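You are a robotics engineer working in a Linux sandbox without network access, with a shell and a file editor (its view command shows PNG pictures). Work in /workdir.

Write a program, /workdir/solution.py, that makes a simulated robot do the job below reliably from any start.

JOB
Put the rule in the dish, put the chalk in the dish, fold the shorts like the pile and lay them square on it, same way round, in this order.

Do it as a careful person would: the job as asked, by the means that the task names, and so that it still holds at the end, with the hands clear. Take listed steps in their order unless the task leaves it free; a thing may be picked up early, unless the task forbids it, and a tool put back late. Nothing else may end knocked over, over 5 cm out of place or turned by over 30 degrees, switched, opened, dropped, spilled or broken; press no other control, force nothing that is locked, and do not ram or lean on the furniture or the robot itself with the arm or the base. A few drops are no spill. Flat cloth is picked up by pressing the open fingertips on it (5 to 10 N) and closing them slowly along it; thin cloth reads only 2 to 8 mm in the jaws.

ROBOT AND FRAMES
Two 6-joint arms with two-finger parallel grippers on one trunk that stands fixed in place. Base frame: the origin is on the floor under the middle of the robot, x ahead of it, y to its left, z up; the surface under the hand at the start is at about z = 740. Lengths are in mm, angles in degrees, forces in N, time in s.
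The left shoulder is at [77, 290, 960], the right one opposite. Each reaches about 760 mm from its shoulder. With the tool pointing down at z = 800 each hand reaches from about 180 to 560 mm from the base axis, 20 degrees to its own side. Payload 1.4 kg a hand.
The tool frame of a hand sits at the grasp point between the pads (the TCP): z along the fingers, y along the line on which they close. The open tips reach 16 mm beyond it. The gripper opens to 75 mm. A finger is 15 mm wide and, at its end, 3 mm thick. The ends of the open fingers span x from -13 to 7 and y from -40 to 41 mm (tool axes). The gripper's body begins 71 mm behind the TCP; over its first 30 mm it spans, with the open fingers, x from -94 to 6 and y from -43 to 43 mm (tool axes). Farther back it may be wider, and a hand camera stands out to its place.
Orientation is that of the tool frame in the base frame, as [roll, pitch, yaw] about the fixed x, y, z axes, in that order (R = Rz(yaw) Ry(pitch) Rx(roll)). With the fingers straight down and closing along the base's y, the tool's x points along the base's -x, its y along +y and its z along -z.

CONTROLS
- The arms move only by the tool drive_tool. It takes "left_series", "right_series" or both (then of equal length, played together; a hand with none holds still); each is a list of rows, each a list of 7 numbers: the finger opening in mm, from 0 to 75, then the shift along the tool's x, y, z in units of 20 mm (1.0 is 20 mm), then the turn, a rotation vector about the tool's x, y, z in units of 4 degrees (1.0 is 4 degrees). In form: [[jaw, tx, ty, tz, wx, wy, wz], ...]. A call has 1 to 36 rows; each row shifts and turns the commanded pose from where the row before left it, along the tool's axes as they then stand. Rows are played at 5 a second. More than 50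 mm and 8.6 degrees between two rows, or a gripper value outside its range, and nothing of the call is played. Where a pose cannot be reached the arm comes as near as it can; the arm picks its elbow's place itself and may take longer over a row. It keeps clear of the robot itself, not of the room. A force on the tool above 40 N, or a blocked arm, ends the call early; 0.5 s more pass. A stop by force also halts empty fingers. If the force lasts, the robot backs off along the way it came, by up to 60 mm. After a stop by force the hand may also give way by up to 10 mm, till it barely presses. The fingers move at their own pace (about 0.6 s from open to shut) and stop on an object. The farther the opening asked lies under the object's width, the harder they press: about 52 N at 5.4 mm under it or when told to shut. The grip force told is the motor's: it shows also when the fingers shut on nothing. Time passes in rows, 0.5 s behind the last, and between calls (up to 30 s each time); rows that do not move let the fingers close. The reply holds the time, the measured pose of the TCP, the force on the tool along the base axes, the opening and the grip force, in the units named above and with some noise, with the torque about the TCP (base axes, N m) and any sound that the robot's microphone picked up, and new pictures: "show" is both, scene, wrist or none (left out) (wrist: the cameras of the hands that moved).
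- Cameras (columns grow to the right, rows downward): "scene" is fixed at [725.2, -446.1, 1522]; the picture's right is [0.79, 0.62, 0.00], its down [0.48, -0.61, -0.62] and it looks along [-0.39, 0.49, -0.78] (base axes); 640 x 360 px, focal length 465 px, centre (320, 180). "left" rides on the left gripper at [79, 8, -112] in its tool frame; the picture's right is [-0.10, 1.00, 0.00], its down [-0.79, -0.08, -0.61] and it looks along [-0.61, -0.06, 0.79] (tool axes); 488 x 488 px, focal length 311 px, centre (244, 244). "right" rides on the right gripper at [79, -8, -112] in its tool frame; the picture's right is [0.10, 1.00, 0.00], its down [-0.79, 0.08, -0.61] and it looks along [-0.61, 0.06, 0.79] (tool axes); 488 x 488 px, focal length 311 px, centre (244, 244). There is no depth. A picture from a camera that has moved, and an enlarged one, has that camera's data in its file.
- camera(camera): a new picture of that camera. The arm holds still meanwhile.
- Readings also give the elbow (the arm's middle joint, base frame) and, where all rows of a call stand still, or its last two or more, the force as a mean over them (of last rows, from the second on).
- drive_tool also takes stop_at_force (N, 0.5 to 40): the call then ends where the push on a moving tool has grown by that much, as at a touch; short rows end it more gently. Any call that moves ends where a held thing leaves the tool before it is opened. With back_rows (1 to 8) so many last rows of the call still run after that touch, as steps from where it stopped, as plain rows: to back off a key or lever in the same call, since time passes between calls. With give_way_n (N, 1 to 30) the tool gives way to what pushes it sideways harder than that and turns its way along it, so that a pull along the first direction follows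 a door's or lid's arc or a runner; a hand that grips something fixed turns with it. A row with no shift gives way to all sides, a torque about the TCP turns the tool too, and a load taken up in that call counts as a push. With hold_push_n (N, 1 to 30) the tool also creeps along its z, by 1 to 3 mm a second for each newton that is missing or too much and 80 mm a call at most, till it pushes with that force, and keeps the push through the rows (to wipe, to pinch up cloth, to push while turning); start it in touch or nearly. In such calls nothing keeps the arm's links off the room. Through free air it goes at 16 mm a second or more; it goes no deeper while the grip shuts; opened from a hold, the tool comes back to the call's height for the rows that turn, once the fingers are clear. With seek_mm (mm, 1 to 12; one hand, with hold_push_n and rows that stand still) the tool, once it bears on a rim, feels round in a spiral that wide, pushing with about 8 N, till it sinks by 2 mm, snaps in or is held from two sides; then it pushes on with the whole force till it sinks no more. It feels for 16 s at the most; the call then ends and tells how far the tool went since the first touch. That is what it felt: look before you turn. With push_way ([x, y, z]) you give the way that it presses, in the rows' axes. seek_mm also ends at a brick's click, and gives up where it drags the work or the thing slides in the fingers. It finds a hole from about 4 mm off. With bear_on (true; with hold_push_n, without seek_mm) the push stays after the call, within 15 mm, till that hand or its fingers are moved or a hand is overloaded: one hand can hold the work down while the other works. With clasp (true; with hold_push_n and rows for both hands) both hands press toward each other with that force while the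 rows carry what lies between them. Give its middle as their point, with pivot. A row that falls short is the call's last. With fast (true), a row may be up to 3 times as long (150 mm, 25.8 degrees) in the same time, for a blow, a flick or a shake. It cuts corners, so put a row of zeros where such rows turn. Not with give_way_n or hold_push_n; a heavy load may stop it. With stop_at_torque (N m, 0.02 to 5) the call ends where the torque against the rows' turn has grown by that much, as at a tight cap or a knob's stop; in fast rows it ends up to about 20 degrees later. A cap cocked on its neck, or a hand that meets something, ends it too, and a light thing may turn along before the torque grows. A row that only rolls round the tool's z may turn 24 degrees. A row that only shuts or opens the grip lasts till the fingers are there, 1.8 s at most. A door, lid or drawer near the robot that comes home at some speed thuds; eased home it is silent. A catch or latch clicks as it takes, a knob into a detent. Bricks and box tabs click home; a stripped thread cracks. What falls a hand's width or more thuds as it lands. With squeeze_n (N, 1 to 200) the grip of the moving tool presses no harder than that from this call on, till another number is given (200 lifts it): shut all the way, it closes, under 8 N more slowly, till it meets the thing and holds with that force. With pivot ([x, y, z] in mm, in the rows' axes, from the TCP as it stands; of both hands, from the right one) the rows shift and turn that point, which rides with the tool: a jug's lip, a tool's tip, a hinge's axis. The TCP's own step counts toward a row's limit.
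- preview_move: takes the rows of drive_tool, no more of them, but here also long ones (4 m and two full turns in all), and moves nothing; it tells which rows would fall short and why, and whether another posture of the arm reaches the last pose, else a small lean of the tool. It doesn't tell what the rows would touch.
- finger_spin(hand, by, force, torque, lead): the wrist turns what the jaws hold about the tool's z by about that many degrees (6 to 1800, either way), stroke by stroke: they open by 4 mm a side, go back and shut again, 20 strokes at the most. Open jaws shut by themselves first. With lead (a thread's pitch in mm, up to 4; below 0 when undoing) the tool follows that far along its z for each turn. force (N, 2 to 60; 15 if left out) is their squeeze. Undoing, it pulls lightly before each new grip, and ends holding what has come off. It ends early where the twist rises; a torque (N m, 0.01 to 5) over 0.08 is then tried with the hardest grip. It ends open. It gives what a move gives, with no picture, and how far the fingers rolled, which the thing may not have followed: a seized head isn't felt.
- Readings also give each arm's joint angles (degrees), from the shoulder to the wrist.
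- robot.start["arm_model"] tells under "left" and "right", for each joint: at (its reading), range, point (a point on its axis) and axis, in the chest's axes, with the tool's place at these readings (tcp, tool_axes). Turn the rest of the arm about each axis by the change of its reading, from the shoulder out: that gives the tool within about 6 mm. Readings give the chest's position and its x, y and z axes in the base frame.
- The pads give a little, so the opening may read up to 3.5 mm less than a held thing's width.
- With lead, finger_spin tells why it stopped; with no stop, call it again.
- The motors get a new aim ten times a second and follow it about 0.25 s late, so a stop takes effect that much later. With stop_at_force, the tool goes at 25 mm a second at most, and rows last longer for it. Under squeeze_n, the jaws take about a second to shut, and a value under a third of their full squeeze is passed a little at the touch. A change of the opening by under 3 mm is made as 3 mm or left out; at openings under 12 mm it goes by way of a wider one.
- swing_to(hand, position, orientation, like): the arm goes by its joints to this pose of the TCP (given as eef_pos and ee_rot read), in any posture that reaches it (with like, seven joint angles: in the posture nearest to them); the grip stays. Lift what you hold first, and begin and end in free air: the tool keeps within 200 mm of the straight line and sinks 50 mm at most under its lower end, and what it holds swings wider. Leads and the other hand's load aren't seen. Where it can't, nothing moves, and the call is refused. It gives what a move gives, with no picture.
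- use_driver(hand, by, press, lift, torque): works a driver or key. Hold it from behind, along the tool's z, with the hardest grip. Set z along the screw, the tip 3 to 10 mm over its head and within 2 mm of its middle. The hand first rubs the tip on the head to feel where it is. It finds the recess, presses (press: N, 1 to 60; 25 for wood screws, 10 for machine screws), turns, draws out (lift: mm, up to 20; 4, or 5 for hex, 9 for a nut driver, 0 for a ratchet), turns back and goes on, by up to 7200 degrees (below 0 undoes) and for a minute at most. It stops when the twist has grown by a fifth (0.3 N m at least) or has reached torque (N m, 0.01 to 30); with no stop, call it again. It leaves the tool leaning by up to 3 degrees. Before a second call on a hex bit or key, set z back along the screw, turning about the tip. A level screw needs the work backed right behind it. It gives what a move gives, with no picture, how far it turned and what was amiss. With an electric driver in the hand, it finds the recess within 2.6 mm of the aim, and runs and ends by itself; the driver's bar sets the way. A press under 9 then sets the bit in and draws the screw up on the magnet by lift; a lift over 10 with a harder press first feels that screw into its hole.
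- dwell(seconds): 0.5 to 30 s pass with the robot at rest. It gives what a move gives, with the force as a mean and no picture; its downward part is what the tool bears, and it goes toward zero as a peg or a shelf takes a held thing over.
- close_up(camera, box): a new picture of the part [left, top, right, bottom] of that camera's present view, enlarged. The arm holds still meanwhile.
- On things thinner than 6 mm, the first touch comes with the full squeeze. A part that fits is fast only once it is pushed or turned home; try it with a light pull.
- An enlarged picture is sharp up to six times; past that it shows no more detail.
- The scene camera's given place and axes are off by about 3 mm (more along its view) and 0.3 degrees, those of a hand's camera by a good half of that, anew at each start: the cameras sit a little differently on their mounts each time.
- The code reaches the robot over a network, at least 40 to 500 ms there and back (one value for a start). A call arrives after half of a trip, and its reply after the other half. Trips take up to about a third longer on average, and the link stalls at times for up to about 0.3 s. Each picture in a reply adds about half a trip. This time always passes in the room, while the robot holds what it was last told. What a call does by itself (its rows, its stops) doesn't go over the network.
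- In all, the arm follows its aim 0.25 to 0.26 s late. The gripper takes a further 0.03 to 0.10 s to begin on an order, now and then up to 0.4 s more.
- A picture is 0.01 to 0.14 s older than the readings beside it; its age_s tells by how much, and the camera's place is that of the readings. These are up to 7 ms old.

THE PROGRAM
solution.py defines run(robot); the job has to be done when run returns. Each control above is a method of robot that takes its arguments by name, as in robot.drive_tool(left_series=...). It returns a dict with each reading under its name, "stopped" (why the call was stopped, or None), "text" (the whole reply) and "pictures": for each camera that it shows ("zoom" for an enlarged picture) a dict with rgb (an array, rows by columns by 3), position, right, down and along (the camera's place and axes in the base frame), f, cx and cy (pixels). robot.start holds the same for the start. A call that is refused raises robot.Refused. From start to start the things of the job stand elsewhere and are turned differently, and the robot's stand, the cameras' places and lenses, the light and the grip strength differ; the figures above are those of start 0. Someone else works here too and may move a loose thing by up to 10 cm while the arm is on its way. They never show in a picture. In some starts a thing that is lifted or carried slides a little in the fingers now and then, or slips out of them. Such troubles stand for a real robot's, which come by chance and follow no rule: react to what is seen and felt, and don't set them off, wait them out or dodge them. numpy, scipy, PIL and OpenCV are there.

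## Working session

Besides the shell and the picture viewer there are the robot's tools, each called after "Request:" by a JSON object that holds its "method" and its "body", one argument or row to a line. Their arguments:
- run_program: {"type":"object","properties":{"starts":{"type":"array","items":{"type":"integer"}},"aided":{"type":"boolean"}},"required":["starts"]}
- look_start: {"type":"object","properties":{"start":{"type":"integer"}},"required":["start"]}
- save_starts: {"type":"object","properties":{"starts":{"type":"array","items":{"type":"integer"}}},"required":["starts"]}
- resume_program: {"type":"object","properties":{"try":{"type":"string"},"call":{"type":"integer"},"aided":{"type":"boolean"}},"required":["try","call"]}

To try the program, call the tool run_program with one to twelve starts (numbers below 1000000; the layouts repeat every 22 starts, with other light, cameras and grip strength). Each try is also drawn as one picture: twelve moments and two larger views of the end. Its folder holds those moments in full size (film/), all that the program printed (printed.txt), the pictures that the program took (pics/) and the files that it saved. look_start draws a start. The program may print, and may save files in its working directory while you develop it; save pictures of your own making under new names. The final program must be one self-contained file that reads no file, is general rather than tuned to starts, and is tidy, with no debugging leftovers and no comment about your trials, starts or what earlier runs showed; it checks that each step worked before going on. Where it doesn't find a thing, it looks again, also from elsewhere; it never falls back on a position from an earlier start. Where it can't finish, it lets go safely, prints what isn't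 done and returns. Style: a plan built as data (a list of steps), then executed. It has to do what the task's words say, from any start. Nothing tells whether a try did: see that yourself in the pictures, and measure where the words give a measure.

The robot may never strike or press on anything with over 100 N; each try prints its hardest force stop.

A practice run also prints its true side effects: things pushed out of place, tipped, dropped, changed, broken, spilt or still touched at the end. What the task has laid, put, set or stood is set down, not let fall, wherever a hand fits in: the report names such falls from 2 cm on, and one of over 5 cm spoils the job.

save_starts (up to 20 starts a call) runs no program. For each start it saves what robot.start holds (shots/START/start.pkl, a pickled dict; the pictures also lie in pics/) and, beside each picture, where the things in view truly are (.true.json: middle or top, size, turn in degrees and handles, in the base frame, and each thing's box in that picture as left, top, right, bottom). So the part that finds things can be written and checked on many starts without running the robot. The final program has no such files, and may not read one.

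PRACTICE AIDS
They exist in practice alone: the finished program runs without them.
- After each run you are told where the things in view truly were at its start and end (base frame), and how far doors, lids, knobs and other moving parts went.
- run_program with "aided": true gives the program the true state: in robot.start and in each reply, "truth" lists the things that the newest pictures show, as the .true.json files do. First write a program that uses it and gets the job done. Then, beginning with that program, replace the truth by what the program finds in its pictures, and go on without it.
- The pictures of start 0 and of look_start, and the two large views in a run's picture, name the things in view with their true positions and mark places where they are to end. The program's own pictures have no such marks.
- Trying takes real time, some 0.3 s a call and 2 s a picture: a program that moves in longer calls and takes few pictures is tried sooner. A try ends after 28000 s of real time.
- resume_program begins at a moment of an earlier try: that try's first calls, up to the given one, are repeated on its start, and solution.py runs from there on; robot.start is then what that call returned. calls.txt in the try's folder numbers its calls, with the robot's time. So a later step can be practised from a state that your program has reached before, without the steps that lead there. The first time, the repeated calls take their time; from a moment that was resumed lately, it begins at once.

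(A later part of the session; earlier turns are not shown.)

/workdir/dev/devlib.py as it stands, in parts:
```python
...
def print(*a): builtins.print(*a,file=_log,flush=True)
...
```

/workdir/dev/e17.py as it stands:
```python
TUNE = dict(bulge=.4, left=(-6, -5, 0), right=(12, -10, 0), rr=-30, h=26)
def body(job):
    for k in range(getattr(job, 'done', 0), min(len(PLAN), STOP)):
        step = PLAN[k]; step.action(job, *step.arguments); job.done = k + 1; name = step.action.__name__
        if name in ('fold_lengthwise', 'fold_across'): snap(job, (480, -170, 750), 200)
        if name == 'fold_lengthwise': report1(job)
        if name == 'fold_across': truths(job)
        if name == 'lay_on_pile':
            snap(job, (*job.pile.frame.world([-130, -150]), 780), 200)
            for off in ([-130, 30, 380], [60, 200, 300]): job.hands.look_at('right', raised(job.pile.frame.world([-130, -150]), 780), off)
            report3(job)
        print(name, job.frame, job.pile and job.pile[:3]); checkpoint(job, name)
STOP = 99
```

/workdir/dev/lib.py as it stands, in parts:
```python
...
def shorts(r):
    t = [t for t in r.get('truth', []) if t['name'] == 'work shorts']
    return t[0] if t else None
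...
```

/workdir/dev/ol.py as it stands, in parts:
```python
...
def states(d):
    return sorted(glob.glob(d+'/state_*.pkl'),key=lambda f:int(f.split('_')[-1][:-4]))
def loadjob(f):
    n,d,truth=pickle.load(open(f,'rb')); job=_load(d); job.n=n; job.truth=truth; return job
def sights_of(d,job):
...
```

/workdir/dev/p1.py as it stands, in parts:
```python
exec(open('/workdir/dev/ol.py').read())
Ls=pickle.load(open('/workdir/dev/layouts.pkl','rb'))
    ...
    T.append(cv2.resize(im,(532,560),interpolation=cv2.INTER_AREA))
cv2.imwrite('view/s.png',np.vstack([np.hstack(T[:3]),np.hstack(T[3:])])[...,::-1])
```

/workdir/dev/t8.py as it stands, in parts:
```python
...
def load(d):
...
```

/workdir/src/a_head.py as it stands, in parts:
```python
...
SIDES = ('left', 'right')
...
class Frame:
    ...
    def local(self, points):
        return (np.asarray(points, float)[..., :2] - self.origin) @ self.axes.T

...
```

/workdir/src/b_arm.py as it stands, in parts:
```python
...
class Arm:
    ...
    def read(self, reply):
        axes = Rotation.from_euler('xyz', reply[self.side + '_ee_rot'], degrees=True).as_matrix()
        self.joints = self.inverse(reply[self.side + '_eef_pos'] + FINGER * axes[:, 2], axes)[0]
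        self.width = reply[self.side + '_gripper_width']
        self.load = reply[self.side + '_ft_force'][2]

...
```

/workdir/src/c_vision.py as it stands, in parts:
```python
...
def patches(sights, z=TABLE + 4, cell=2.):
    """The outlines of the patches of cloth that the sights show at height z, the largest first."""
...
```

```bash
cd /workdir; cat > dev/s2.py <<'E'
exec(open('/workdir/dev/ol.py').read())
import re
for d in sys.argv[1:]:
    txt=open(d+'/my.txt').read()
    try: a,b=[int(re.search(r'checkpoint %s call (\d+)'%n,txt).group(1)) for n in('measure_pile','fold_across')]
    except: continue
    job=[j for j in map(loadjob,states(d)) if j.n==a][0]; f=job.frame
    L=pickle.load(open(d+'/log.pkl','rb')); print(d,'crease %.0f'%(job.shorts.waist-job.pile.length-6))
    for i in range(a,b+6):
        n,kw,r=L[i]; t=[t for t in r.get('truth',[]) if t['name']=='work shorts']
        if t and 'true_tips' in r and (i==a or 'squeeze_n' in kw or len(kw.get('right_series',[]))>6 and r['right_gripper_width']<30 or i in(b,b+4,b+5)):
            P=np.array(t[0]['own_corners']+[t[0]['neck']]); tp=[r['true_tips'][s][0] for s in SIDES]
            print('  ',i,'L',np.r_[f.local(tp[0]),tp[0][2]-740].round(),'R',np.r_[f.local(tp[1]),tp[1][2]-740].round(),'w',r['left_gripper_width'],r['right_gripper_width'],f.local(P).round().astype(int).tolist())
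E
python3 dev/s2.py runs/037_start{15,46,33} runs/036_start{6,5,10,19,20} | cut -c1-200; python3 - <<'E'
exec(open('/workdir/dev/ol.py').read())
d='runs/037_start3'; job=loadjob(states(d)[-1]); L,S=sights_of(d,job); ss=[S[i] for i in S if i>job.n]
print([i for i in S if i>job.n])
im=np.full((488,488,3),255,np.uint8)
for p in patches(ss,764):
    for x,y in p: cv2.circle(im,(int((-300-y)/1.6),int((860-x)/1.6)),1,(0,0,0),-1)
cv2.imwrite('view/s.png',np.hstack([s.rgb for s in ss]+[im])[...,::-1])
E
```

```text
runs/037_start15 crease 4
   119 L [-184.  311.  261.] R [  63. -667.  155.] w 75.0 74.7 [[-169, -324], [-188, -318], [291, -194], [284, -197], [288, -3]]
   125 L [ 15. -56.   3.] R [   2. -254.   30.] w 12.0 74.7 [[-173, -308], [-190, -297], [287, -188], [280, -190], [270, 2]]
   129 L [ 15. -56.   3.] R [   6. -253.    2.] w 11.9 13.0 [[-133, -313], [-162, -310], [278, -197], [271, -204], [269, -10]]
   130 L [170. -43. 177.] R [ 174. -254.  186.] w 10.1 8.8 [[157, -308], [187, -303], [282, -198], [280, -207], [268, -13]]
   131 L [ 16. -46.  15.] R [  22. -254.   20.] w 10.2 6.5 [[144, -317], [177, -299], [281, -199], [278, -209], [273, -15]]
   135 L [-28. -12. 116.] R [  22. -254.   20.] w 40.1 6.5 [[144, -317], [177, -299], [281, -199], [278, -209], [273, -15]]
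   139 L [119.   1. 155.] R [  27. -305.   24.] w 75.0 6.5 [[165, -339], [197, -318], [282, -202], [278, -216], [247, -25]]
   140 L [122. -23. 163.] R [  26. -303.   24.] w 75.0 6.5 [[165, -340], [197, -318], [282, -202], [278, -216], [247, -25]]
runs/037_start46 crease 8
   119 L [-182.  310.  241.] R [ 109. -601.  227.] w 74.8 74.8 [[-162, -313], [-185, -316], [294, -194], [290, -187], [291, 2]]
   127 L [ 26. -52.   5.] R [   9. -255.   28.] w 12.4 74.8 [[-163, -290], [-185, -287], [295, -192], [292, -186], [284, 2]]
   131 L [ 26. -52.   5.] R [  14. -253.    3.] w 12.4 10.0 [[-120, -306], [-145, -308], [280, -212], [277, -206], [284, -17]]
   132 L [184. -43. 177.] R [ 180. -254.  191.] w 10.0 9.2 [[165, -306], [206, -305], [283, -212], [281, -208], [283, -17]]
   133 L [ 25. -42.  12.] R [  25. -256.   17.] w 10.0 9.2 [[144, -313], [173, -314], [282, -212], [279, -207], [285, -18]]
   137 L [-15. -12. 116.] R [  26. -256.   19.] w 40.0 9.2 [[145, -314], [174, -314], [282, -212], [279, -207], [285, -18]]
   141 L [126.  19. 146.] R [  39. -325.   25.] w 75.2 9.2 [[173, -346], [201, -342], [289, -217], [281, -216], [248, -30]]
   142 L [105. -57. 153.] R [  39. -324.   25.] w 75.2 9.2 [[173, -346], [201, -342], [289, -217], [281, -216], [248, -30]]
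runs/037_start33 crease 9
   119 L [-194.  301.  260.] R [  26. -687.  223.] w 75.0 75.0 [[-174, -305], [-181, -312], [296, -188], [292, -181], [293, 7]]
   126 L [ 22. -55.   3.] R [   7. -256.   28.] w 11.1 75.0 [[-177, -289], [-184, -294], [293, -180], [288, -174], [272, 14]]
   131 L [ 22. -55.   3.] R [  11. -254.    1.] w 11.1 10.6 [[-135, -305], [-142, -311], [272, -208], [267, -203], [274, -14]]
   132 L [183. -43. 179.] R [ 184. -256.  188.] w 7.7 8.3 [[190, -302], [222, -298], [271, -208], [269, -205], [278, -14]]
   133 L [ 31. -46.  16.] R [  28. -256.   20.] w 7.7 8.3 [[148, -312], [186, -296], [271, -208], [268, -204], [277, -14]]
   137 L [-14. -14. 114.] R [  30. -255.   22.] w 39.8 8.3 [[148, -312], [186, -296], [271, -208], [268, -204], [277, -14]]
   141 L [125.  17. 146.] R [  29. -304.   21.] w 74.8 8.1 [[162, -344], [203, -339], [281, -216], [275, -213], [252, -25]]
   142 L [101. -57. 154.] R [  30. -304.   21.] w 74.8 8.1 [[162, -344], [203, -339], [281, -216], [275, -213], [252, -25]]
runs/036_start6 crease 5
   182 L [-209.  318.  263.] R [ 110. -576.  230.] w 74.8 75.0 [[-178, -303], [-192, -316], [287, -200], [282, -180], [288, -4]]
   189 L [ 12. -57.   6.] R [   5. -255.   29.] w 9.6 75.0 [[-180, -287], [-194, -296], [286, -194], [280, -173], [271, 4]]
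   193 L [ 12. -57.   6.] R [   8. -254.    2.] w 9.6 13.2 [[-145, -298], [-161, -310], [273, -209], [270, -188], [270, -10]]
   195 L [175. -44. 178.] R [ 173. -253.  186.] w 8.4 8.0 [[157, -291], [201, -311], [273, -209], [273, -191], [272, -11]]
   197 L [ 25. -50.  18.] R [  21. -254.   20.] w 8.4 8.0 [[131, -316], [166, -319], [273, -208], [272, -190], [271, -10]]
   201 L [-19. -14. 115.] R [  22. -255.   21.] w 39.6 8.0 [[131, -316], [166, -320], [273, -208], [272, -190], [271, -10]]
   205 L [124.  15. 148.] R [  30. -302.   25.] w 74.4 8.0 [[156, -344], [191, -341], [278, -211], [273, -196], [244, -17]]
   206 L [ 98. -31. 155.] R [  30. -302.   24.] w 74.4 8.0 [[156, -344], [191, -341], [278, -211], [273, -196], [244, -17]]
runs/036_start5 crease 11
   190 L [-180.  317.  260.] R [  66. -669.  217.] w 74.5 74.8 [[-180, -305], [-194, -315], [284, -192], [274, -190], [281, 2]]
   197 L [ 24. -55.   5.] R [  11. -252.   28.] w 8.8 74.8 [[-182, -288], [-197, -294], [281, -185], [271, -183], [262, 7]]
   201 L [ 24. -56.   5.] R [  18. -250.    2.] w 8.8 10.5 [[-146, -301], [-165, -309], [265, -204], [256, -204], [263, -12]]
   203 L [186. -42. 185.] R [ 188. -252.  194.] w 8.5 8.5 [[172, -297], [212, -310], [262, -205], [257, -202], [269, -11]]
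   205 L [ 28. -44.  16.] R [  29. -250.   19.] w 8.5 8.5 [[149, -302], [179, -316], [262, -203], [254, -200], [263, -9]]
   209 L [-15. -11. 114.] R [  29. -252.   20.] w 39.4 8.2 [[150, -302], [180, -316], [262, -203], [254, -200], [264, -9]]
   213 L [122.  25. 146.] R [  37. -303.   24.] w 74.5 8.2 [[172, -329], [204, -339], [269, -211], [260, -209], [233, -21]]
   214 L [ 89. -16. 147.] R [  36. -301.   23.] w 74.5 8.2 [[172, -329], [204, -339], [269, -211], [260, -209], [233, -21]]
runs/036_start10 crease 12
   163 L [-196.  313.  261.] R [ 100. -630.  217.] w 74.6 74.5 [[-174, -296], [-187, -316], [291, -194], [284, -185], [291, -1]]
   170 L [ 21. -56.   5.] R [  11. -253.   28.] w 11.1 74.5 [[-175, -280], [-189, -297], [288, -188], [281, -176], [271, 8]]
   174 L [ 22. -56.   5.] R [  19. -252.    2.] w 7.1 9.7 [[-138, -291], [-160, -310], [279, -198], [272, -187], [271, -2]]
   176 L [188. -44. 184.] R [ 188. -253.  193.] w 6.6 9.2 [[160, -286], [181, -307], [279, -198], [276, -191], [273, -2]]
   178 L [ 32. -46.  17.] R [  28. -253.   19.] w 6.6 9.2 [[162, -305], [201, -304], [278, -198], [273, -190], [272, -2]]
   182 L [-11. -12. 113.] R [  28. -254.   19.] w 39.6 9.2 [[162, -305], [201, -304], [278, -198], [272, -189], [272, -2]]
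   186 L [122.  20. 146.] R [  37. -304.   24.] w 74.6 9.2 [[183, -327], [221, -321], [279, -203], [270, -198], [239, -11]]
   187 L [ 97. -32. 154.] R [  36. -303.   25.] w 74.6 9.2 [[183, -327], [220, -322], [279, -203], [270, -198], [239, -11]]
runs/036_start19 crease 12
   183 L [-195.  297.  263.] R [  35. -675.  228.] w 74.5 74.9 [[-175, -305], [-191, -319], [288, -197], [281, -202], [284, -10]]
   189 L [ 26. -53.   4.] R [  13. -254.   31.] w 6.8 74.9 [[-177, -287], [-193, -294], [285, -191], [280, -196], [269, -5]]
   194 L [ 26. -53.   4.] R [  15. -252.    2.] w 6.8 11.0 [[-135, -299], [-154, -310], [271, -209], [263, -213], [268, -22]]
   196 L [185. -43. 185.] R [ 191. -254.  191.] w 6.5 8.7 [[163, -282], [213, -286], [270, -208], [270, -218], [273, -23]]
   198 L [ 27. -43.  14.] R [  30. -252.   18.] w 6.5 8.7 [[145, -293], [174, -302], [270, -208], [266, -215], [271, -23]]
   202 L [-15. -10. 117.] R [  31. -253.   19.] w 39.5 8.7 [[145, -293], [174, -303], [270, -208], [266, -215], [271, -23]]
   206 L [121.  20. 150.] R [  28. -302.   20.] w 74.5 8.7 [[154, -321], [185, -334], [270, -212], [265, -220], [240, -31]]
   207 L [ 93. -44. 157.] R [  27. -301.   20.] w 74.5 8.7 [[154, -321], [185, -334], [270, -212], [265, -220], [240, -30]]
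runs/036_start20 crease 12
   188 L [-187.  326.  261.] R [  21. -657.  229.] w 75.1 74.7 [[-167, -319], [-184, -313], [296, -194], [290, -188], [295, 2]]
   195 L [ 27. -57.   4.] R [  11. -254.   29.] w 10.6 74.7 [[-169, -300], [-184, -292], [295, -188], [289, -182], [277, 5]]
   199 L [ 27. -57.   5.] R [  16. -252.    4.] w 10.4 10.3 [[-123, -317], [-141, -314], [277, -210], [272, -205], [278, -16]]
   201 L [194. -41. 174.] R [ 191. -248.  189.] w 6.8 7.7 [[194, -298], [238, -289], [275, -211], [272, -206], [286, -17]]
   203 L [ 32. -46.  13.] R [  29. -251.   17.] w 7.0 7.6 [[167, -320], [190, -310], [274, -211], [270, -206], [284, -18]]
   207 L [ -7. -13. 115.] R [  30. -251.   18.] w 40.0 7.6 [[167, -320], [190, -310], [275, -211], [270, -206], [284, -18]]
   211 L [132.  -1. 149.] R [  25. -296.   18.] w 75.1 7.6 [[174, -345], [196, -335], [273, -222], [267, -220], [253, -31]]
   212 L [128. -23. 157.] R [  25. -296.   18.] w 75.1 7.6 [[173, -345], [195, -335], [273, -222], [267, -220], [253, -31]]
[107, 109, 111]
```

View /workdir/view/s.png

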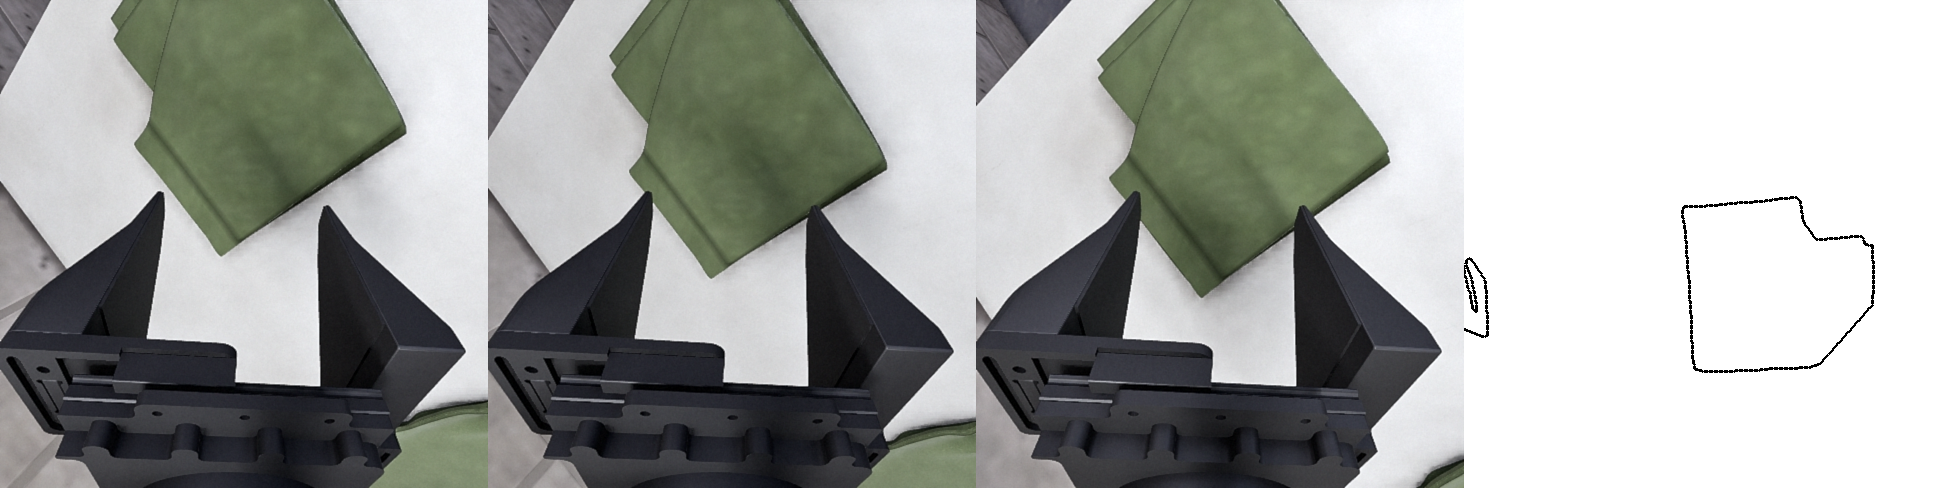

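```bash
cd /workdir && wc -l src/*.py dev/devlib.py dev/e20.py dev/e17.py && cat src/a_head.py src/b_arm.py
```

```text
  120 src/a_head.py
  175 src/b_arm.py
  252 src/c_vision.py
  104 src/d_hands.py
  178 src/e_things.py
  178 src/f_cloth.py
  109 src/g_pile.py
   40 src/h_plan.py
  104 dev/devlib.py
   23 dev/e20.py
   13 dev/e17.py
 1296 total
"""Puts the rule and the chalk in the dish, folds the shorts like the pile and lays them on it.

Lengths are in mm. Angles of hands and things are in degrees, joint angles in radians. All
poses are true poses in the base frame: the arms' joint offsets are found first, from pictures.
"""
from collections import namedtuple

import cv2
import numpy as np
from scipy.ndimage import gaussian_filter1d
from scipy.optimize import least_squares, minimize
from scipy.spatial import cKDTree
from scipy.spatial.transform import Rotation

TABLE = 740.                   # height of the table top
WORKSPACE = np.array([[120., -1100.], [960., 520.]])
PLATE = (180., 885.)           # the robot's mounting plate, with a margin: below this x and this z
FINGER = 16.                   # how far the fingertips reach beyond the TCP
UP = np.array([0., 0., 1.])
SIDES = ('left', 'right')

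Pose = namedtuple('Pose', 'tip axes jaw')
Thing = namedtuple('Thing', 'name hues length width height')

RULE = Thing('rule', (38, 62), 125., 16., 22.)
CHALK = Thing('chalk', (200, 245), 75., 22., 22.)
DISH = Thing('dish', (0, 34), 170., 120., 28.)
CLOTH_HUES = (62, 125)
DISH_FLOOR = 4.                # above the table
GRIP_HEIGHT = 6.               # of the fingertips above a small thing's foot
FINGER_ROOM = 34.              # that a finger needs between the shorts and the dish
TOW_REACH = 695.               # how far from its foot an arm can hold cloth with the hand leaning out
TRAILER_LENGTH = 210.          # towed shorts follow the grip like a trailer of this length,
TRAILER_SKEW = 6.              # which runs straight when pulled by this much off their diagonal
EDGE_BITES = ((56, 44), (56, 44), (66, 56), (75, 66), (75, 80))      # jaw opening, and cloth within it
FOLDING_PLACE = (450., -35.)   # with the crotch here, both hands reach both sides of the fold
CARRY_HEIGHT = 45.             # by which a small thing is lifted

# Poses in free air, as fingertip x, y, z and yaw, pitch, roll. The survey's bend each joint both ways.
PARKED = dict(left=(290, 300, 1000, 0, 12, 0), right=(270, -600, 980, -50, 12, 0))
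SURVEY = dict(
    left=[(290, 30, 1040, 25, -35, -45), (260, 10, 1070, 50, -15, -30), (290, -40, 1070, -65, 25, 30),
          (310, 20, 840, -50, 40, -30), (430, -40, 920, -145, -35, 35), (560, 70, 870, -115, 30, 40),
          (450, 110, 1060, -130, 5, 25), (300, 250, 990, -95, 30, 25)],
    right=[(280, -360, 950, -10, 0, 20), (260, -20, 880, -5, 5, -15), (250, -160, 940, 110, -35, -35),
           (520, -210, 870, 90, 5, 0), (410, -380, 940, 90, -25, -25), (510, -380, 1060, 95, 10, -30),
           (500, -220, 980, -80, 0, 15), (350, -260, 960, -115, -20, 40)])


class Failed(Exception):
    """A step that cannot be finished."""


# ---------------------------------------------------------------- geometry

def wrap(angle, full=360.):
    return (angle + full / 2) % full - full / 2


def heading(vector):
    return np.degrees(np.arctan2(vector[1], vector[0]))


def norm(vectors):
    return np.linalg.norm(vectors, axis=-1)


def raised(points, z):
    """Points of the plan at height z."""
    points = np.asarray(points, float)
    return np.concatenate([points, np.broadcast_to(z, points.shape[:-1])[..., None]], -1)


def tool_axes(yaw, pitch=0., roll=0.):
    """Fingers down and closing across yaw; pitch leans the tips along yaw, roll to its left."""
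    angles = np.stack(np.broadcast_arrays(yaw, roll, np.negative(pitch)), -1)
    return Rotation.from_euler('ZXY', angles, degrees=True).as_matrix() @ np.diag([-1., 1., -1.])


def backed(pose, back=0., up=0., jaw=None):
    """A pose drawn back along the fingers and raised."""
    return Pose(pose.tip - back * pose.axes[:, 2] + up * UP, pose.axes, jaw)


def chain(screws, amounts):
    """The rigid motion (turn, shift) of a chain of joints, and where its screws then lie."""
    turn, shift, moved = np.eye(3), np.zeros(3), []
    for screw, amount in zip(screws, amounts):
        axis, slide = screw[:3], screw[3:]
        moved.append(np.r_[turn @ axis, turn @ slide + np.cross(shift, turn @ axis)])
        step = Rotation.from_rotvec(axis * amount).as_matrix()
        shift = shift + turn @ ((np.eye(3) - step) @ np.cross(axis, slide) if axis.any() else slide * amount)
        turn = turn @ step
    return turn, shift, np.array(moved)


def free_screws(centre):
    """Three slides and three turns about a point."""
    return np.block([[np.zeros((3, 3)), np.eye(3)], [np.eye(3), np.cross(centre, np.eye(3))]])


class Frame:
    """A place and a direction on the table: u runs along the direction, v to its left."""

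    def __init__(self, origin, angle):
        self.origin, self.angle = np.array(origin, float), float(angle)
        self.u = np.array([np.cos(np.radians(angle)), np.sin(np.radians(angle))])
        self.v = np.array([-self.u[1], self.u[0]])
        self.axes = np.array([self.u, self.v])

    def world(self, points):
        return self.origin + np.asarray(points, float) @ self.axes

    def local(self, points):
        return (np.asarray(points, float)[..., :2] - self.origin) @ self.axes.T

    def moved(self, u=0., v=0., turn=0.):
        return Frame(self.world([u, v]), self.angle + turn)


# ---------------------------------------------------------------- arms

class Arm:
    """Kinematics and state of one arm.

    Its error is what the readings leave out: a shift and turn of its foot, an offset of each
    joint, and a shift and turn of its camera. The joints also sag under the hand's weight.
    """

    spread = np.r_[7, 4, 2, np.radians([.4, 1.2, .6, .1, 1.2, .3, 2, 1.7, 2]), [1.5] * 3, np.radians([.2] * 3)]
    jitter = np.r_[[.8] * 3, np.radians([.12] * 3)]
    softness = np.radians([0, .23, -.32, .96, .79, 1.74]) / 300      # per mm of lever
    camera, gaze = np.array([79., 0., -128.]), np.array([-.39, 0., .92])      # from the tips, tool axes
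    hull = np.array([[106, y, -138] for y in (-25, 25)] + [[-44, y, -216] for y in (-45, 45)]
                    + [[x, y, -87] for x in (-94, 6) for y in (-43, 43)], float)

    def __init__(self, start, side):
        model = start['arm_model'][side]
        real = norm(model['axis']) > .5
        chest = UP * round(start['chest position'][2])
        axis = np.array(model['axis'])[real]
        axis /= norm(axis)[:, None]
        point = np.array(model['point'])[real] + chest
        self.side, self.error = side, np.zeros(18)
        self.limits = np.radians(model['range'])[real]
        self.foot, self.screws = free_screws(point[0]), np.c_[axis, np.cross(point, axis)]
        self.home_joints = np.radians(model['at'])[real]
        self.home_axes = Rotation.from_matrix(np.transpose(model['tool_axes'])).as_matrix()
        self.home_tip = model['tcp'] + chest + FINGER * self.home_axes[:, 2]

        wrist = point[5] + axis[5] * (axis[5] @ (point[4] - point[5]))
        self.wrist = self.home_axes.T @ (wrist - self.home_tip)
        self.base, self.knots = point[0, :2], point[1:4]
        self.shoulder = norm(point[1, :2] - self.base), point[1, 2]
        self.links = norm(np.diff([point[1], point[2], point[3], wrist], axis=0))
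        fingers = self.home_axes[:, 2]
        self.senses = np.sign([axis[0, 2], 1, 1, 1, axis[4] @ np.cross(fingers, axis[1]), axis[5] @ fingers])
        self.zeros = np.zeros(6)
        self.zeros = self.home_joints - self.inverse(self.home_tip, self.home_axes)[0]
        self.read(start)
        self.command = self.joints

    def read(self, reply):
        axes = Rotation.from_euler('xyz', reply[self.side + '_ee_rot'], degrees=True).as_matrix()
        self.joints = self.inverse(reply[self.side + '_eef_pos'] + FINGER * axes[:, 2], axes)[0]
        self.width = reply[self.side + '_gripper_width']
        self.load = reply[self.side + '_ft_force'][2]

    def forward(self, joints):
        turn, shift, _ = chain(self.screws, joints - self.home_joints)
        return turn @ self.home_tip + shift, turn @ self.home_axes

    def inverse(self, tip, axes):
        """Joint angles for (stacked) poses, and how many mm of stretch the arm has left."""
        wrist = tip + axes @ self.wrist
        swivel = np.arctan2(wrist[..., 1] - self.base[1], wrist[..., 0] - self.base[0])
        out = np.stack([np.cos(swivel), np.sin(swivel), 0 * swivel], -1)
        fingers = axes[..., 2]
        pitch = np.arctan2((fingers * out).sum(-1), -fingers[..., 2])
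        swing = np.arcsin(np.clip((fingers * np.cross(UP, out)).sum(-1), -1, 1))
        hinge = out * np.cos(pitch)[..., None] + UP * np.sin(pitch)[..., None]
        roll = np.arctan2((axes[..., 1] * hinge).sum(-1), -(axes[..., 0] * hinge).sum(-1))
        upper, fore, hand = self.links
        ahead = norm(wrist[..., :2] - self.base) - self.shoulder[0] - hand * np.sin(pitch)
        above = wrist[..., 2] - self.shoulder[1] + hand * np.cos(pitch)
        span = np.hypot(ahead, above)
        elbow = np.arccos(np.clip((span ** 2 - upper ** 2 - fore ** 2) / (2 * upper * fore), -1, 1))
        lean = np.arctan2(ahead, above) - np.arctan2(fore * np.sin(elbow), upper + fore * np.cos(elbow))
        joints = np.stack([swivel, lean, elbow, np.pi - pitch - lean - elbow, swing, roll], -1)
        return wrap(joints * self.senses + self.zeros, 2 * np.pi), upper + fore - span

    def solve(self, tip, axes):
        """The readings at which the hand truly has this pose, and the room (mm or degrees) to a limit."""
        turn, shift, _ = chain(self.foot, self.error[:6])
        joints, stretch = self.inverse((tip - shift) @ turn, turn.T @ axes)
        joints = joints - self.error[6:12]
        room = np.degrees(np.minimum(joints - self.limits[:, 0], self.limits[:, 1] - joints))
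        return joints, np.minimum(room.min(-1), stretch)

    def sag(self, joints):
        turn, shift, screws = chain(self.screws, joints - self.home_joints)
        return -self.softness * (np.cross(screws[:, :3], turn @ self.home_tip + shift) + screws[:, 3:])[:, 2]

    def true(self, joints):
        """The pose that the hand truly has at these readings."""
        turn, shift, _ = chain(self.foot, self.error[:6])
        tip, axes = self.forward(joints + self.error[6:12] + self.sag(joints))
        return Pose(turn @ tip + shift, turn @ axes, None)

    def rebase(self, shift):
        """Notes that the commanded pose lies elsewhere than was thought."""
        tip, axes = self.forward(self.command)
        self.command = self.inverse(tip + shift, axes)[0]

    def camera_chain(self, place):
        """The screws through which the error moves the camera as it now stands, and their sag."""
        turn, shift, screws = chain(self.screws, self.joints - self.home_joints)
        axes = (turn @ self.home_axes).T
        mount = np.block([[np.zeros((3, 3)), axes], [axes, np.cross(place, axes)]])
        return np.r_[self.foot, screws, mount], np.r_[np.zeros(6), self.sag(self.joints), np.zeros(6)]

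    def lean(self, tip, yaw, pitch=0., roll=0., level=1., room=8., floor=TABLE + 18):
        """The pitch and roll nearest to the given ones with which the hand gets to tip, or None.

        level is how much more the roll counts than the pitch; the hand's body stays above floor.
        """
        pitches, rolls = (grid.ravel() for grid in np.meshgrid(pitch + np.arange(-60, 61, 2.),
                                                               roll + np.arange(-60, 61, 2.)))
        axes = tool_axes(yaw, pitches, rolls)
        x, _, z = (tip + self.hull @ axes.transpose(0, 2, 1)).T
        fits = (self.solve(tip, axes)[1] > room) & (z > np.where(x < PLATE[0], PLATE[1], floor)).all(0)
        best = np.where(fits, (pitches - pitch) ** 2 + level * (rolls - roll) ** 2, np.inf).argmin()
        return (pitches[best], rolls[best]) if fits.any() else None

    def reach(self, tip, yaw, pitch=0., roll=0., jaw=None, **terms):
        """A pose at tip that leans as nearly as asked."""
        tip = np.asarray(tip, float)
        lean = self.lean(tip, yaw, pitch, roll, **terms)
        if lean is None:
            raise Failed(f'the {self.side} hand cannot reach {tip.round()}')
        return Pose(tip, tool_axes(yaw, *lean), jaw)

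    def aim(self, target, place, other):
        """A pose in free air, clear of the other arm, whose camera looks at target from near place."""
        yaws, pitches, rolls, scales = (grid.ravel() for grid in np.meshgrid(
            np.arange(-180, 180, 10.), np.arange(-45, 46, 7.5), np.arange(-45, 46, 7.5), [.8, 1., 1.25, 1.6]))
        axes = tool_axes(yaws, pitches, rolls)
        cameras = target - axes @ self.gaze * (norm(place - target) * scales)[:, None]
        tips = cameras - axes @ self.camera
        joints, room = self.solve(tips, axes)
        parts = np.stack([tips, cameras, tips + axes @ self.wrist])
        free = ((room > 12) & (parts[..., 2] > TABLE + 120).all(0) & (parts[..., 0] > PLATE[0] + 30).all(0)
                & (cKDTree(other.balls()[:, :3]).query(parts)[0] > 170).all(0))
        if not free.any():
            raise Failed(f'the {self.side} hand cannot look at {target.round()}')
        best = np.where(free, norm(cameras - place) + 12 * norm(joints - self.joints), np.inf).argmin()
        return Pose(tips[best], axes[best], 75.)

    def balls(self):
        """Spheres (x, y, z, radius) that roughly cover the arm as it now stands."""
        knots = [turn @ point + shift for count, point in enumerate(self.knots, 1)
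                 for turn, shift, _ in [chain(self.screws[:count], self.joints - self.home_joints)]]
        tip, axes = self.forward(self.joints)
        knots += [tip + axes @ self.wrist, tip + axes @ [-44, 0, -150]]
        limbs = raised(np.linspace(knots[:-1], knots[1:], 9).reshape(-1, 3), 48.)
        back = np.tile(np.linspace(0, 110, 16), 2)
        radii, signs = 5 + .2 * back, np.repeat([1, -1], 16)
        fingers = np.c_[-.08 * back, signs * (self.width / 2 + radii - 4), -back, radii]
        hand = np.r_[fingers, [[-12, y, -105, 30] for y in range(-45, 46, 15)]]
        return np.r_[limbs, np.c_[tip + hand[:, :3] @ axes.T, hand[:, 3]]]

    def between(self, first, last, count, by_joints):
        """The joint readings along a way in count equal parts, both ends included."""
        parts = np.linspace(0, 1, count + 1)[:, None]
        if by_joints:
            way = self.solve(*first[:2])[0] * (1 - parts) + self.solve(*last[:2])[0] * parts
        else:
            turn = Rotation.from_matrix(first.axes.T @ last.axes).as_rotvec()
            axes = first.axes @ Rotation.from_rotvec(turn * parts).as_matrix()
            way = self.solve(first.tip * (1 - parts) + last.tip * parts, axes)[0]
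        way = way - self.sag(way[0]) * (1 - parts) - self.sag(way[-1]) * parts
        return np.clip(way, self.limits[:, 0] + .02, self.limits[:, 1] - .02)

    def steps(self, way):
        """The shifts (mm) and turns (degrees) of the TCP, in its own axes, along joint readings."""
        tips, axes = map(np.array, zip(*map(self.forward, way)))
        shifts = np.einsum('nji,nj->ni', axes[:-1], np.diff(tips - FINGER * axes[..., 2], axis=0))
        return shifts, Rotation.from_matrix(axes[:-1].transpose(0, 2, 1) @ axes[1:]).as_rotvec(degrees=True)

    def count(self, first, last, step, by_joints):
        """How many rows of at most step mm a way takes."""
        shifts, turns = self.steps(self.between(first, last, 12, by_joints))
        return int(12 * max(norm(shifts).max() / step, norm(turns).max() / 7)) + 1
```

```bash
cd /workdir && cat src/c_vision.py
```

```text
# ---------------------------------------------------------------- pictures

Rim = namedtuple('Rim', 'points normals slopes blur')


class FixedCamera:
    """The scene camera: its error is a small shift and turn."""

    spread = np.r_[[3.] * 3, np.radians([.3] * 3)]
    jitter = spread / 100

    def __init__(self):
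        self.error = np.zeros(6)

    def camera_chain(self, place):
        return free_screws(place), np.zeros(6)


class Sight:
    """A picture, sorted into cloth, bare table and bright colours, with its camera's true place."""

    def __init__(self, picture, holder, balls):
        self.holder, self.slack = holder, np.zeros(6)
        self.focal, self.centre = picture['f'], np.array([picture['cx'], picture['cy']])
        self.read_place = np.array(picture['position'])
        self.read_axes = np.c_[picture['right'], picture['down'], picture['along']]
        screws, self.sag = holder.camera_chain(self.read_place)
        self.screws = np.r_[screws, free_screws(self.read_place)]
        self.correct()

        image = cv2.GaussianBlur(picture['rgb'].astype(np.float32), (0, 0), .9)
        pale = image.min(-1)
        white = np.median(image[pale >= np.percentile(pale, 94)], axis=0)
        if white.min() < .8 * white.max():
            white = np.full(3, 210, np.float32)
        self.hue, self.saturation, self.value = cv2.split(cv2.cvtColor(image / white, cv2.COLOR_RGB2HSV))
        self.cloth = self.coloured(CLOTH_HUES, .16, .08) & (self.saturation < .7)
        robot = np.zeros(pale.shape, np.uint8)
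        for (right, down, depth), radius in zip((balls[:, :3] - self.read_place) @ self.read_axes, balls[:, 3]):
            if depth > radius:
                middle = self.centre + self.focal * np.array([right, down]) / depth
                cv2.circle(robot, middle.astype(int).tolist(), int(self.focal * radius / depth), 1, -1)
        self.bare = (self.saturation < .2) & (self.value > .36) & ~self.coloured(CLOTH_HUES, .06) & (robot == 0)

    def correct(self):
        turn, shift, _ = chain(self.screws, np.r_[self.holder.error + self.sag, self.slack])
        self.place, self.axes = turn @ self.read_place + shift, turn @ self.read_axes

    def coloured(self, hues, saturation=.42, value=.15):
        mask = (self.hue >= hues[0]) & (self.hue < hues[1]) & (self.saturation > saturation) & (self.value > value)
        return cv2.morphologyEx(mask.astype(np.uint8), cv2.MORPH_OPEN, np.ones((3, 3))) > 0

    def ground(self, pixels, z):
        """Where the rays through these pixels meet the level z."""
        rays = raised((pixels + .5 - self.centre) / self.focal, 1.) @ self.axes.T
        return self.place[:2] + rays[..., :2] * (z - self.place[2]) / np.minimum(rays[..., 2:], -.01)

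    def pixels(self, points):
        seen = (points - self.place) @ self.axes
        return self.centre - .5 + self.focal * seen[..., :2] / np.maximum(seen[..., 2:], 1.)

    @staticmethod
    def at(mask, pixels):
        column, row = np.moveaxis(np.round(pixels).astype(int), -1, 0)
        inside = (row >= 0) & (row < mask.shape[0]) & (column >= 0) & (column < mask.shape[1])
        return inside & mask[row * inside, column * inside]

    def rim(self, z, doubt=2.5, radius=3.):
        """Where cloth borders on the bare table, for rounded edges at height z, give or take doubt."""
        pixels, outward = [np.zeros((0, 2))], [np.zeros((0, 2))]
        for contour in cv2.findContours(self.cloth.astype(np.uint8), cv2.RETR_LIST, cv2.CHAIN_APPROX_NONE)[0]:
            if len(contour) > 60:
                line = gaussian_filter1d(contour[:, 0].astype(float), 2.5, axis=0, mode='wrap')
                normal = (np.roll(line, -2, 0) - np.roll(line, 2, 0))[:, ::-1] * [-1, 1]
                normal /= norm(normal)[:, None] + 1e-9
                clear = self.at(self.bare, line + 4 * normal) | self.at(self.bare, line + 7 * normal)
                pixels.append((line + .5 * normal)[clear][::3])
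                outward.append(normal[clear][::3])
        pixels, outward = np.vstack(pixels), np.vstack(outward)
        points = self.ground(pixels, z)
        normals = (self.ground(pixels + outward[:, ::-1] * [-1, 1], z) - points)[:, ::-1] * [-1, 1]
        normals /= norm(normals)[:, None] + 1e-9
        grain = ((self.ground(pixels + outward, z) - points) * normals).sum(1)
        normals *= np.sign(grain)[:, None]
        slopes = ((points - self.place[:2]) * normals).sum(1) / (self.place[2] - z)
        points = points - normals * (radius * (np.hypot(1, slopes) - 1))[:, None]
        blur = np.sqrt(1 + (.6 * grain) ** 2 + (doubt * slopes) ** 2)
        good = (np.abs(slopes) < 2.5) & (np.abs(grain) < 6)
        return Rim(points[good], normals[good], slopes[good], blur[good])

    def box(self, thing, z=TABLE):
        """The frame of a thing that stands at height z, if the picture shows all of it."""
        mask = cv2.morphologyEx(self.coloured(thing.hues).astype(np.uint8), cv2.MORPH_CLOSE, np.ones((5, 5)))
        parts = sorted(cv2.findContours(mask, cv2.RETR_EXTERNAL, cv2.CHAIN_APPROX_SIMPLE)[0],
                       key=cv2.contourArea, reverse=True)[:3]
        for contour in parts + [np.vstack(parts[:count]) for count in range(2, len(parts) + 1)]:
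            hull = cv2.convexHull(contour)[:, 0]
            low, high = (self.ground(hull, level).astype(np.float32) for level in (z, z + thing.height))
            area, shared = cv2.intersectConvexConvex(low, high)
            if area > 0:
                middle, (length, width), angle = cv2.minAreaRect(shared)
                if length < width:
                    length, width, angle = width, length, angle + 90
                frame = Frame(middle, wrap(angle, 180))
                if shared[:, 0, 0].min() < PLATE[0] - 10 and .75 * thing.length < length < thing.length:
                    frame, length = frame.moved(u=(length - thing.length) / 2), thing.length    # end under the plate
                if (-14 < length - thing.length < 10 and abs(width - thing.width) < 9
                        and (WORKSPACE[0] < middle).all() and (middle < WORKSPACE[1]).all()):
                    return frame
        return None

    def shows(self, thing, frame):
        """Whether the thing's colour is seen along much of the place where it is thought to lie."""
        line = frame.world(np.linspace([-thing.length / 2, 0], [thing.length / 2, 0], 20))
        return self.at(self.coloured(thing.hues), self.pixels(raised(line, TABLE + thing.height * .7))).mean() > .55

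    def agrees(self, thing, frame):
        """Whether the picture shows no bare table where the thing is thought to stand, and it nowhere else."""
        half = np.array([thing.length, thing.width]) / 2
        inner = frame.world(np.mgrid[-1:1:15j, -1:1:15j].reshape(2, -1).T * (half - 8))
        pixels = np.argwhere(self.coloured(thing.hues))[::7, ::-1]
        beyond = np.min([(np.abs(frame.local(self.ground(pixels, z))) - half).max(1)
                         for z in (TABLE, TABLE + thing.height / 2, TABLE + thing.height)], axis=0)
        return (len(pixels) > 50 and ((beyond > 9) & (beyond < 120)).mean() < .02
                and self.at(self.bare, self.pixels(raised(inner, TABLE + thing.height))).mean() < .03)


def pairs(rim, points, normals, gate):
    """For each point of a rim, the nearest given point that faces the same way, and whether it is near."""
    distance, nearest = cKDTree(np.c_[points, normals * gate * 1.5]).query(np.c_[rim.points, rim.normals * gate * 1.5])
    return nearest, distance < gate + 6


def calibrate(sights, within=None, gates=(50, 40, 30, 20, 12, 8, 5, 5)):
    """Finds the errors of arms and scene camera that make all sights agree on the cloth's outline."""
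    holders = list(dict.fromkeys(sight.holder for sight in sights))
    parts = [holder.error for holder in holders] + [sight.slack for sight in sights]
    spread = np.concatenate([holder.spread for holder in holders] + [sight.holder.jitter for sight in sights])
    columns = np.split(np.arange(len(spread)), np.cumsum([len(part) for part in parts])[:-1])
    for gate in gates:
        views = []
        for index, sight in enumerate(sights):
            rim = sight.rim(TABLE + 4)
            if within is not None:
                rim = Rim(*(part[within(rim.points)] for part in rim))
            if len(rim.points) > 10:
                plane = raised(rim.normals, rim.slopes)
                own = np.r_[columns[holders.index(sight.holder)], columns[len(holders) + index]]
                effects = np.zeros((len(plane), len(spread)))
                effects[:, own] = np.c_[np.cross(raised(rim.points, TABLE + 4), plane), plane] @ sight.screws.T
                views.append((rim, effects))
        matrix, pull = np.diag(spread ** -2), -np.concatenate(parts) / spread ** 2
        for index, (rim, effects) in enumerate(views):
            for other, other_effects in views[:index]:
                nearest, near = pairs(rim, other.points, other.normals, gate)
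                misses = ((rim.points - other.points[nearest]) * rim.normals).sum(1)
                noise = rim.blur ** 2 + other.blur[nearest] ** 2
                weights = near / (noise + misses ** 2 * noise / (noise + gate ** 2 / 9)) / (3 * len(views))
                rows = effects - other_effects[nearest]
                matrix += rows.T @ (rows * weights[:, None])
                pull -= rows.T @ (misses * weights)
        change = np.linalg.solve(matrix, pull)
        for part, own in zip(parts, columns):
            part += change[own]
        for sight in sights:
            sight.correct()


def patches(sights, z=TABLE + 4, cell=2.):
    """The outlines of the patches of cloth that the sights show at height z, the largest first."""
    plan = np.stack(np.meshgrid(*(np.arange(low, high, cell) for low, high in WORKSPACE.T)), -1)
    points, votes = raised(plan, z), 0.
    for sight in sights:
        pixels = sight.pixels(points)
        sharpness = (sight.focal * (sight.place[2] - z) / norm(points - sight.place) ** 2) ** 2
        votes += sharpness * (sight.at(sight.cloth, pixels) * 1. - sight.at(sight.bare, pixels))
    mask = cv2.morphologyEx((votes > 0).astype(np.uint8), cv2.MORPH_OPEN, np.ones((5, 5)))
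    contours = sorted(cv2.findContours(mask, cv2.RETR_EXTERNAL, cv2.CHAIN_APPROX_NONE)[0], key=cv2.contourArea)
    return [WORKSPACE[0] + cell * gaussian_filter1d(contour[:, 0].astype(float), 1.5, axis=0, mode='wrap')
            for contour in contours[::-1] if cv2.contourArea(contour) * cell ** 2 > 15000]


def outward(outline):
    """The outward normals of a closed outline."""
    normals = (np.roll(outline, -3, 0) - np.roll(outline, 3, 0))[:, ::-1] * [-1, 1]
    return normals / norm(normals)[:, None] * np.sign((normals * (outline - outline.mean(0))).sum())


def straight(first, last):
    """The points of a straight edge and its normals, which point to its left."""
    points = np.linspace(first, last, int(norm(np.subtract(last, first)) / 2) + 2)
    return points, np.tile(Frame(first, heading(points[1] - points[0])).v, (len(points), 1))


def track(sights, frame, edges, z, doubt=2.5, rise=1., least_slope=-3., first_gate=40., trust=(40., 40., 10.)):
    """Moves a frame till its edges (points, normals) lie on the rims of cloth that the sights show.

    The edges lie at height z, all of them give or take rise, each one give or take doubt.
    trust is how far the frame's u, v and angle may be off beforehand.
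    Returns the frame, how unsure these three still are, and the edges' height.
    """
    points, normals = (np.vstack(part) for part in zip(*edges))
    rim = Rim(*(np.concatenate(part) for part in zip(*(sight.rim(z, doubt) for sight in sights))))
    rim = Rim(*(part[rim.slopes > least_slope] for part in rim))
    moved, prior = np.zeros(4), np.diag(np.r_[trust, rise] ** -2.)
    for gate in np.geomspace(first_gate, 5, 9):
        seen = rim._replace(points=frame.local(rim.points - moved[3] * rim.slopes[:, None] * rim.normals),
                            normals=rim.normals @ frame.axes.T)
        nearest, near = pairs(seen, points, normals, gate)
        on, facing = points[nearest], normals[nearest]
        misses = ((seen.points - on) * facing).sum(1)
        weights = near / (rim.blur ** 2 + misses ** 2 * rim.blur ** 2 / (rim.blur ** 2 + gate ** 2 / 9)) / 10
        rows = np.c_[facing, np.radians(on[:, 0] * facing[:, 1] - on[:, 1] * facing[:, 0]), rim.slopes]
        unsure = np.linalg.inv(prior + rows.T @ (rows * weights[:, None]))
        change = unsure @ (rows.T @ (misses * weights) - prior @ moved)
        frame, moved = frame.moved(*change[:3]), moved + change
    return frame, np.sqrt(np.diag(unsure))[:3], z + moved[3]


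class Shorts:
    """The shape of shorts that lie open, in a frame at the crotch with u toward the waist."""

    def __init__(self, outline):
        tree, middle = cKDTree(outline), outline.mean(0)

        def lopsided(guess):
            frame = Frame(middle, guess[0]).moved(v=guess[1])
            return np.minimum(tree.query(frame.world(frame.local(outline[::4]) * [1, -1]))[0], 20).mean()

        first = min(((angle, 0.) for angle in range(-90, 90, 3)), key=lopsided)
        fit = minimize(lopsided, first, method='Nelder-Mead', options=dict(initial_simplex=first + 3 * np.eye(3, 2)))
        frame = Frame(middle, fit.x[0]).moved(v=fit.x[1])
        local = frame.local(outline)
        self.frame = frame.moved(u=local[np.abs(local[:, 1]) < 4, 0].min())
        self.points = self.frame.local(outline)
        self.normals = outward(self.points)
        self.waist = np.median(self.points[(self.normals[:, 0] > .9) & (np.abs(self.points[:, 1]) < 150), 0])
        self.width = np.abs(self.points[:, 1]).max()
        seam = self.points[(self.normals[:, 1] > .6) & (self.points[:, 1] > self.width / 2)]
        self.seam = seam[np.argsort(seam[:, 0])]
        self.hem = self.seam[0, 0]
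        self.lie_open = fit.fun < 6 and self.hem < -80 and abs(self.frame.angle) < 35

    def side(self, u):
        """How far the left side seam lies from the middle line."""
        return np.interp(u, *self.seam.T)

    def right_half(self):
        keep = self.points[:, 1] < -110
        return self.points[keep], self.normals[keep]
```

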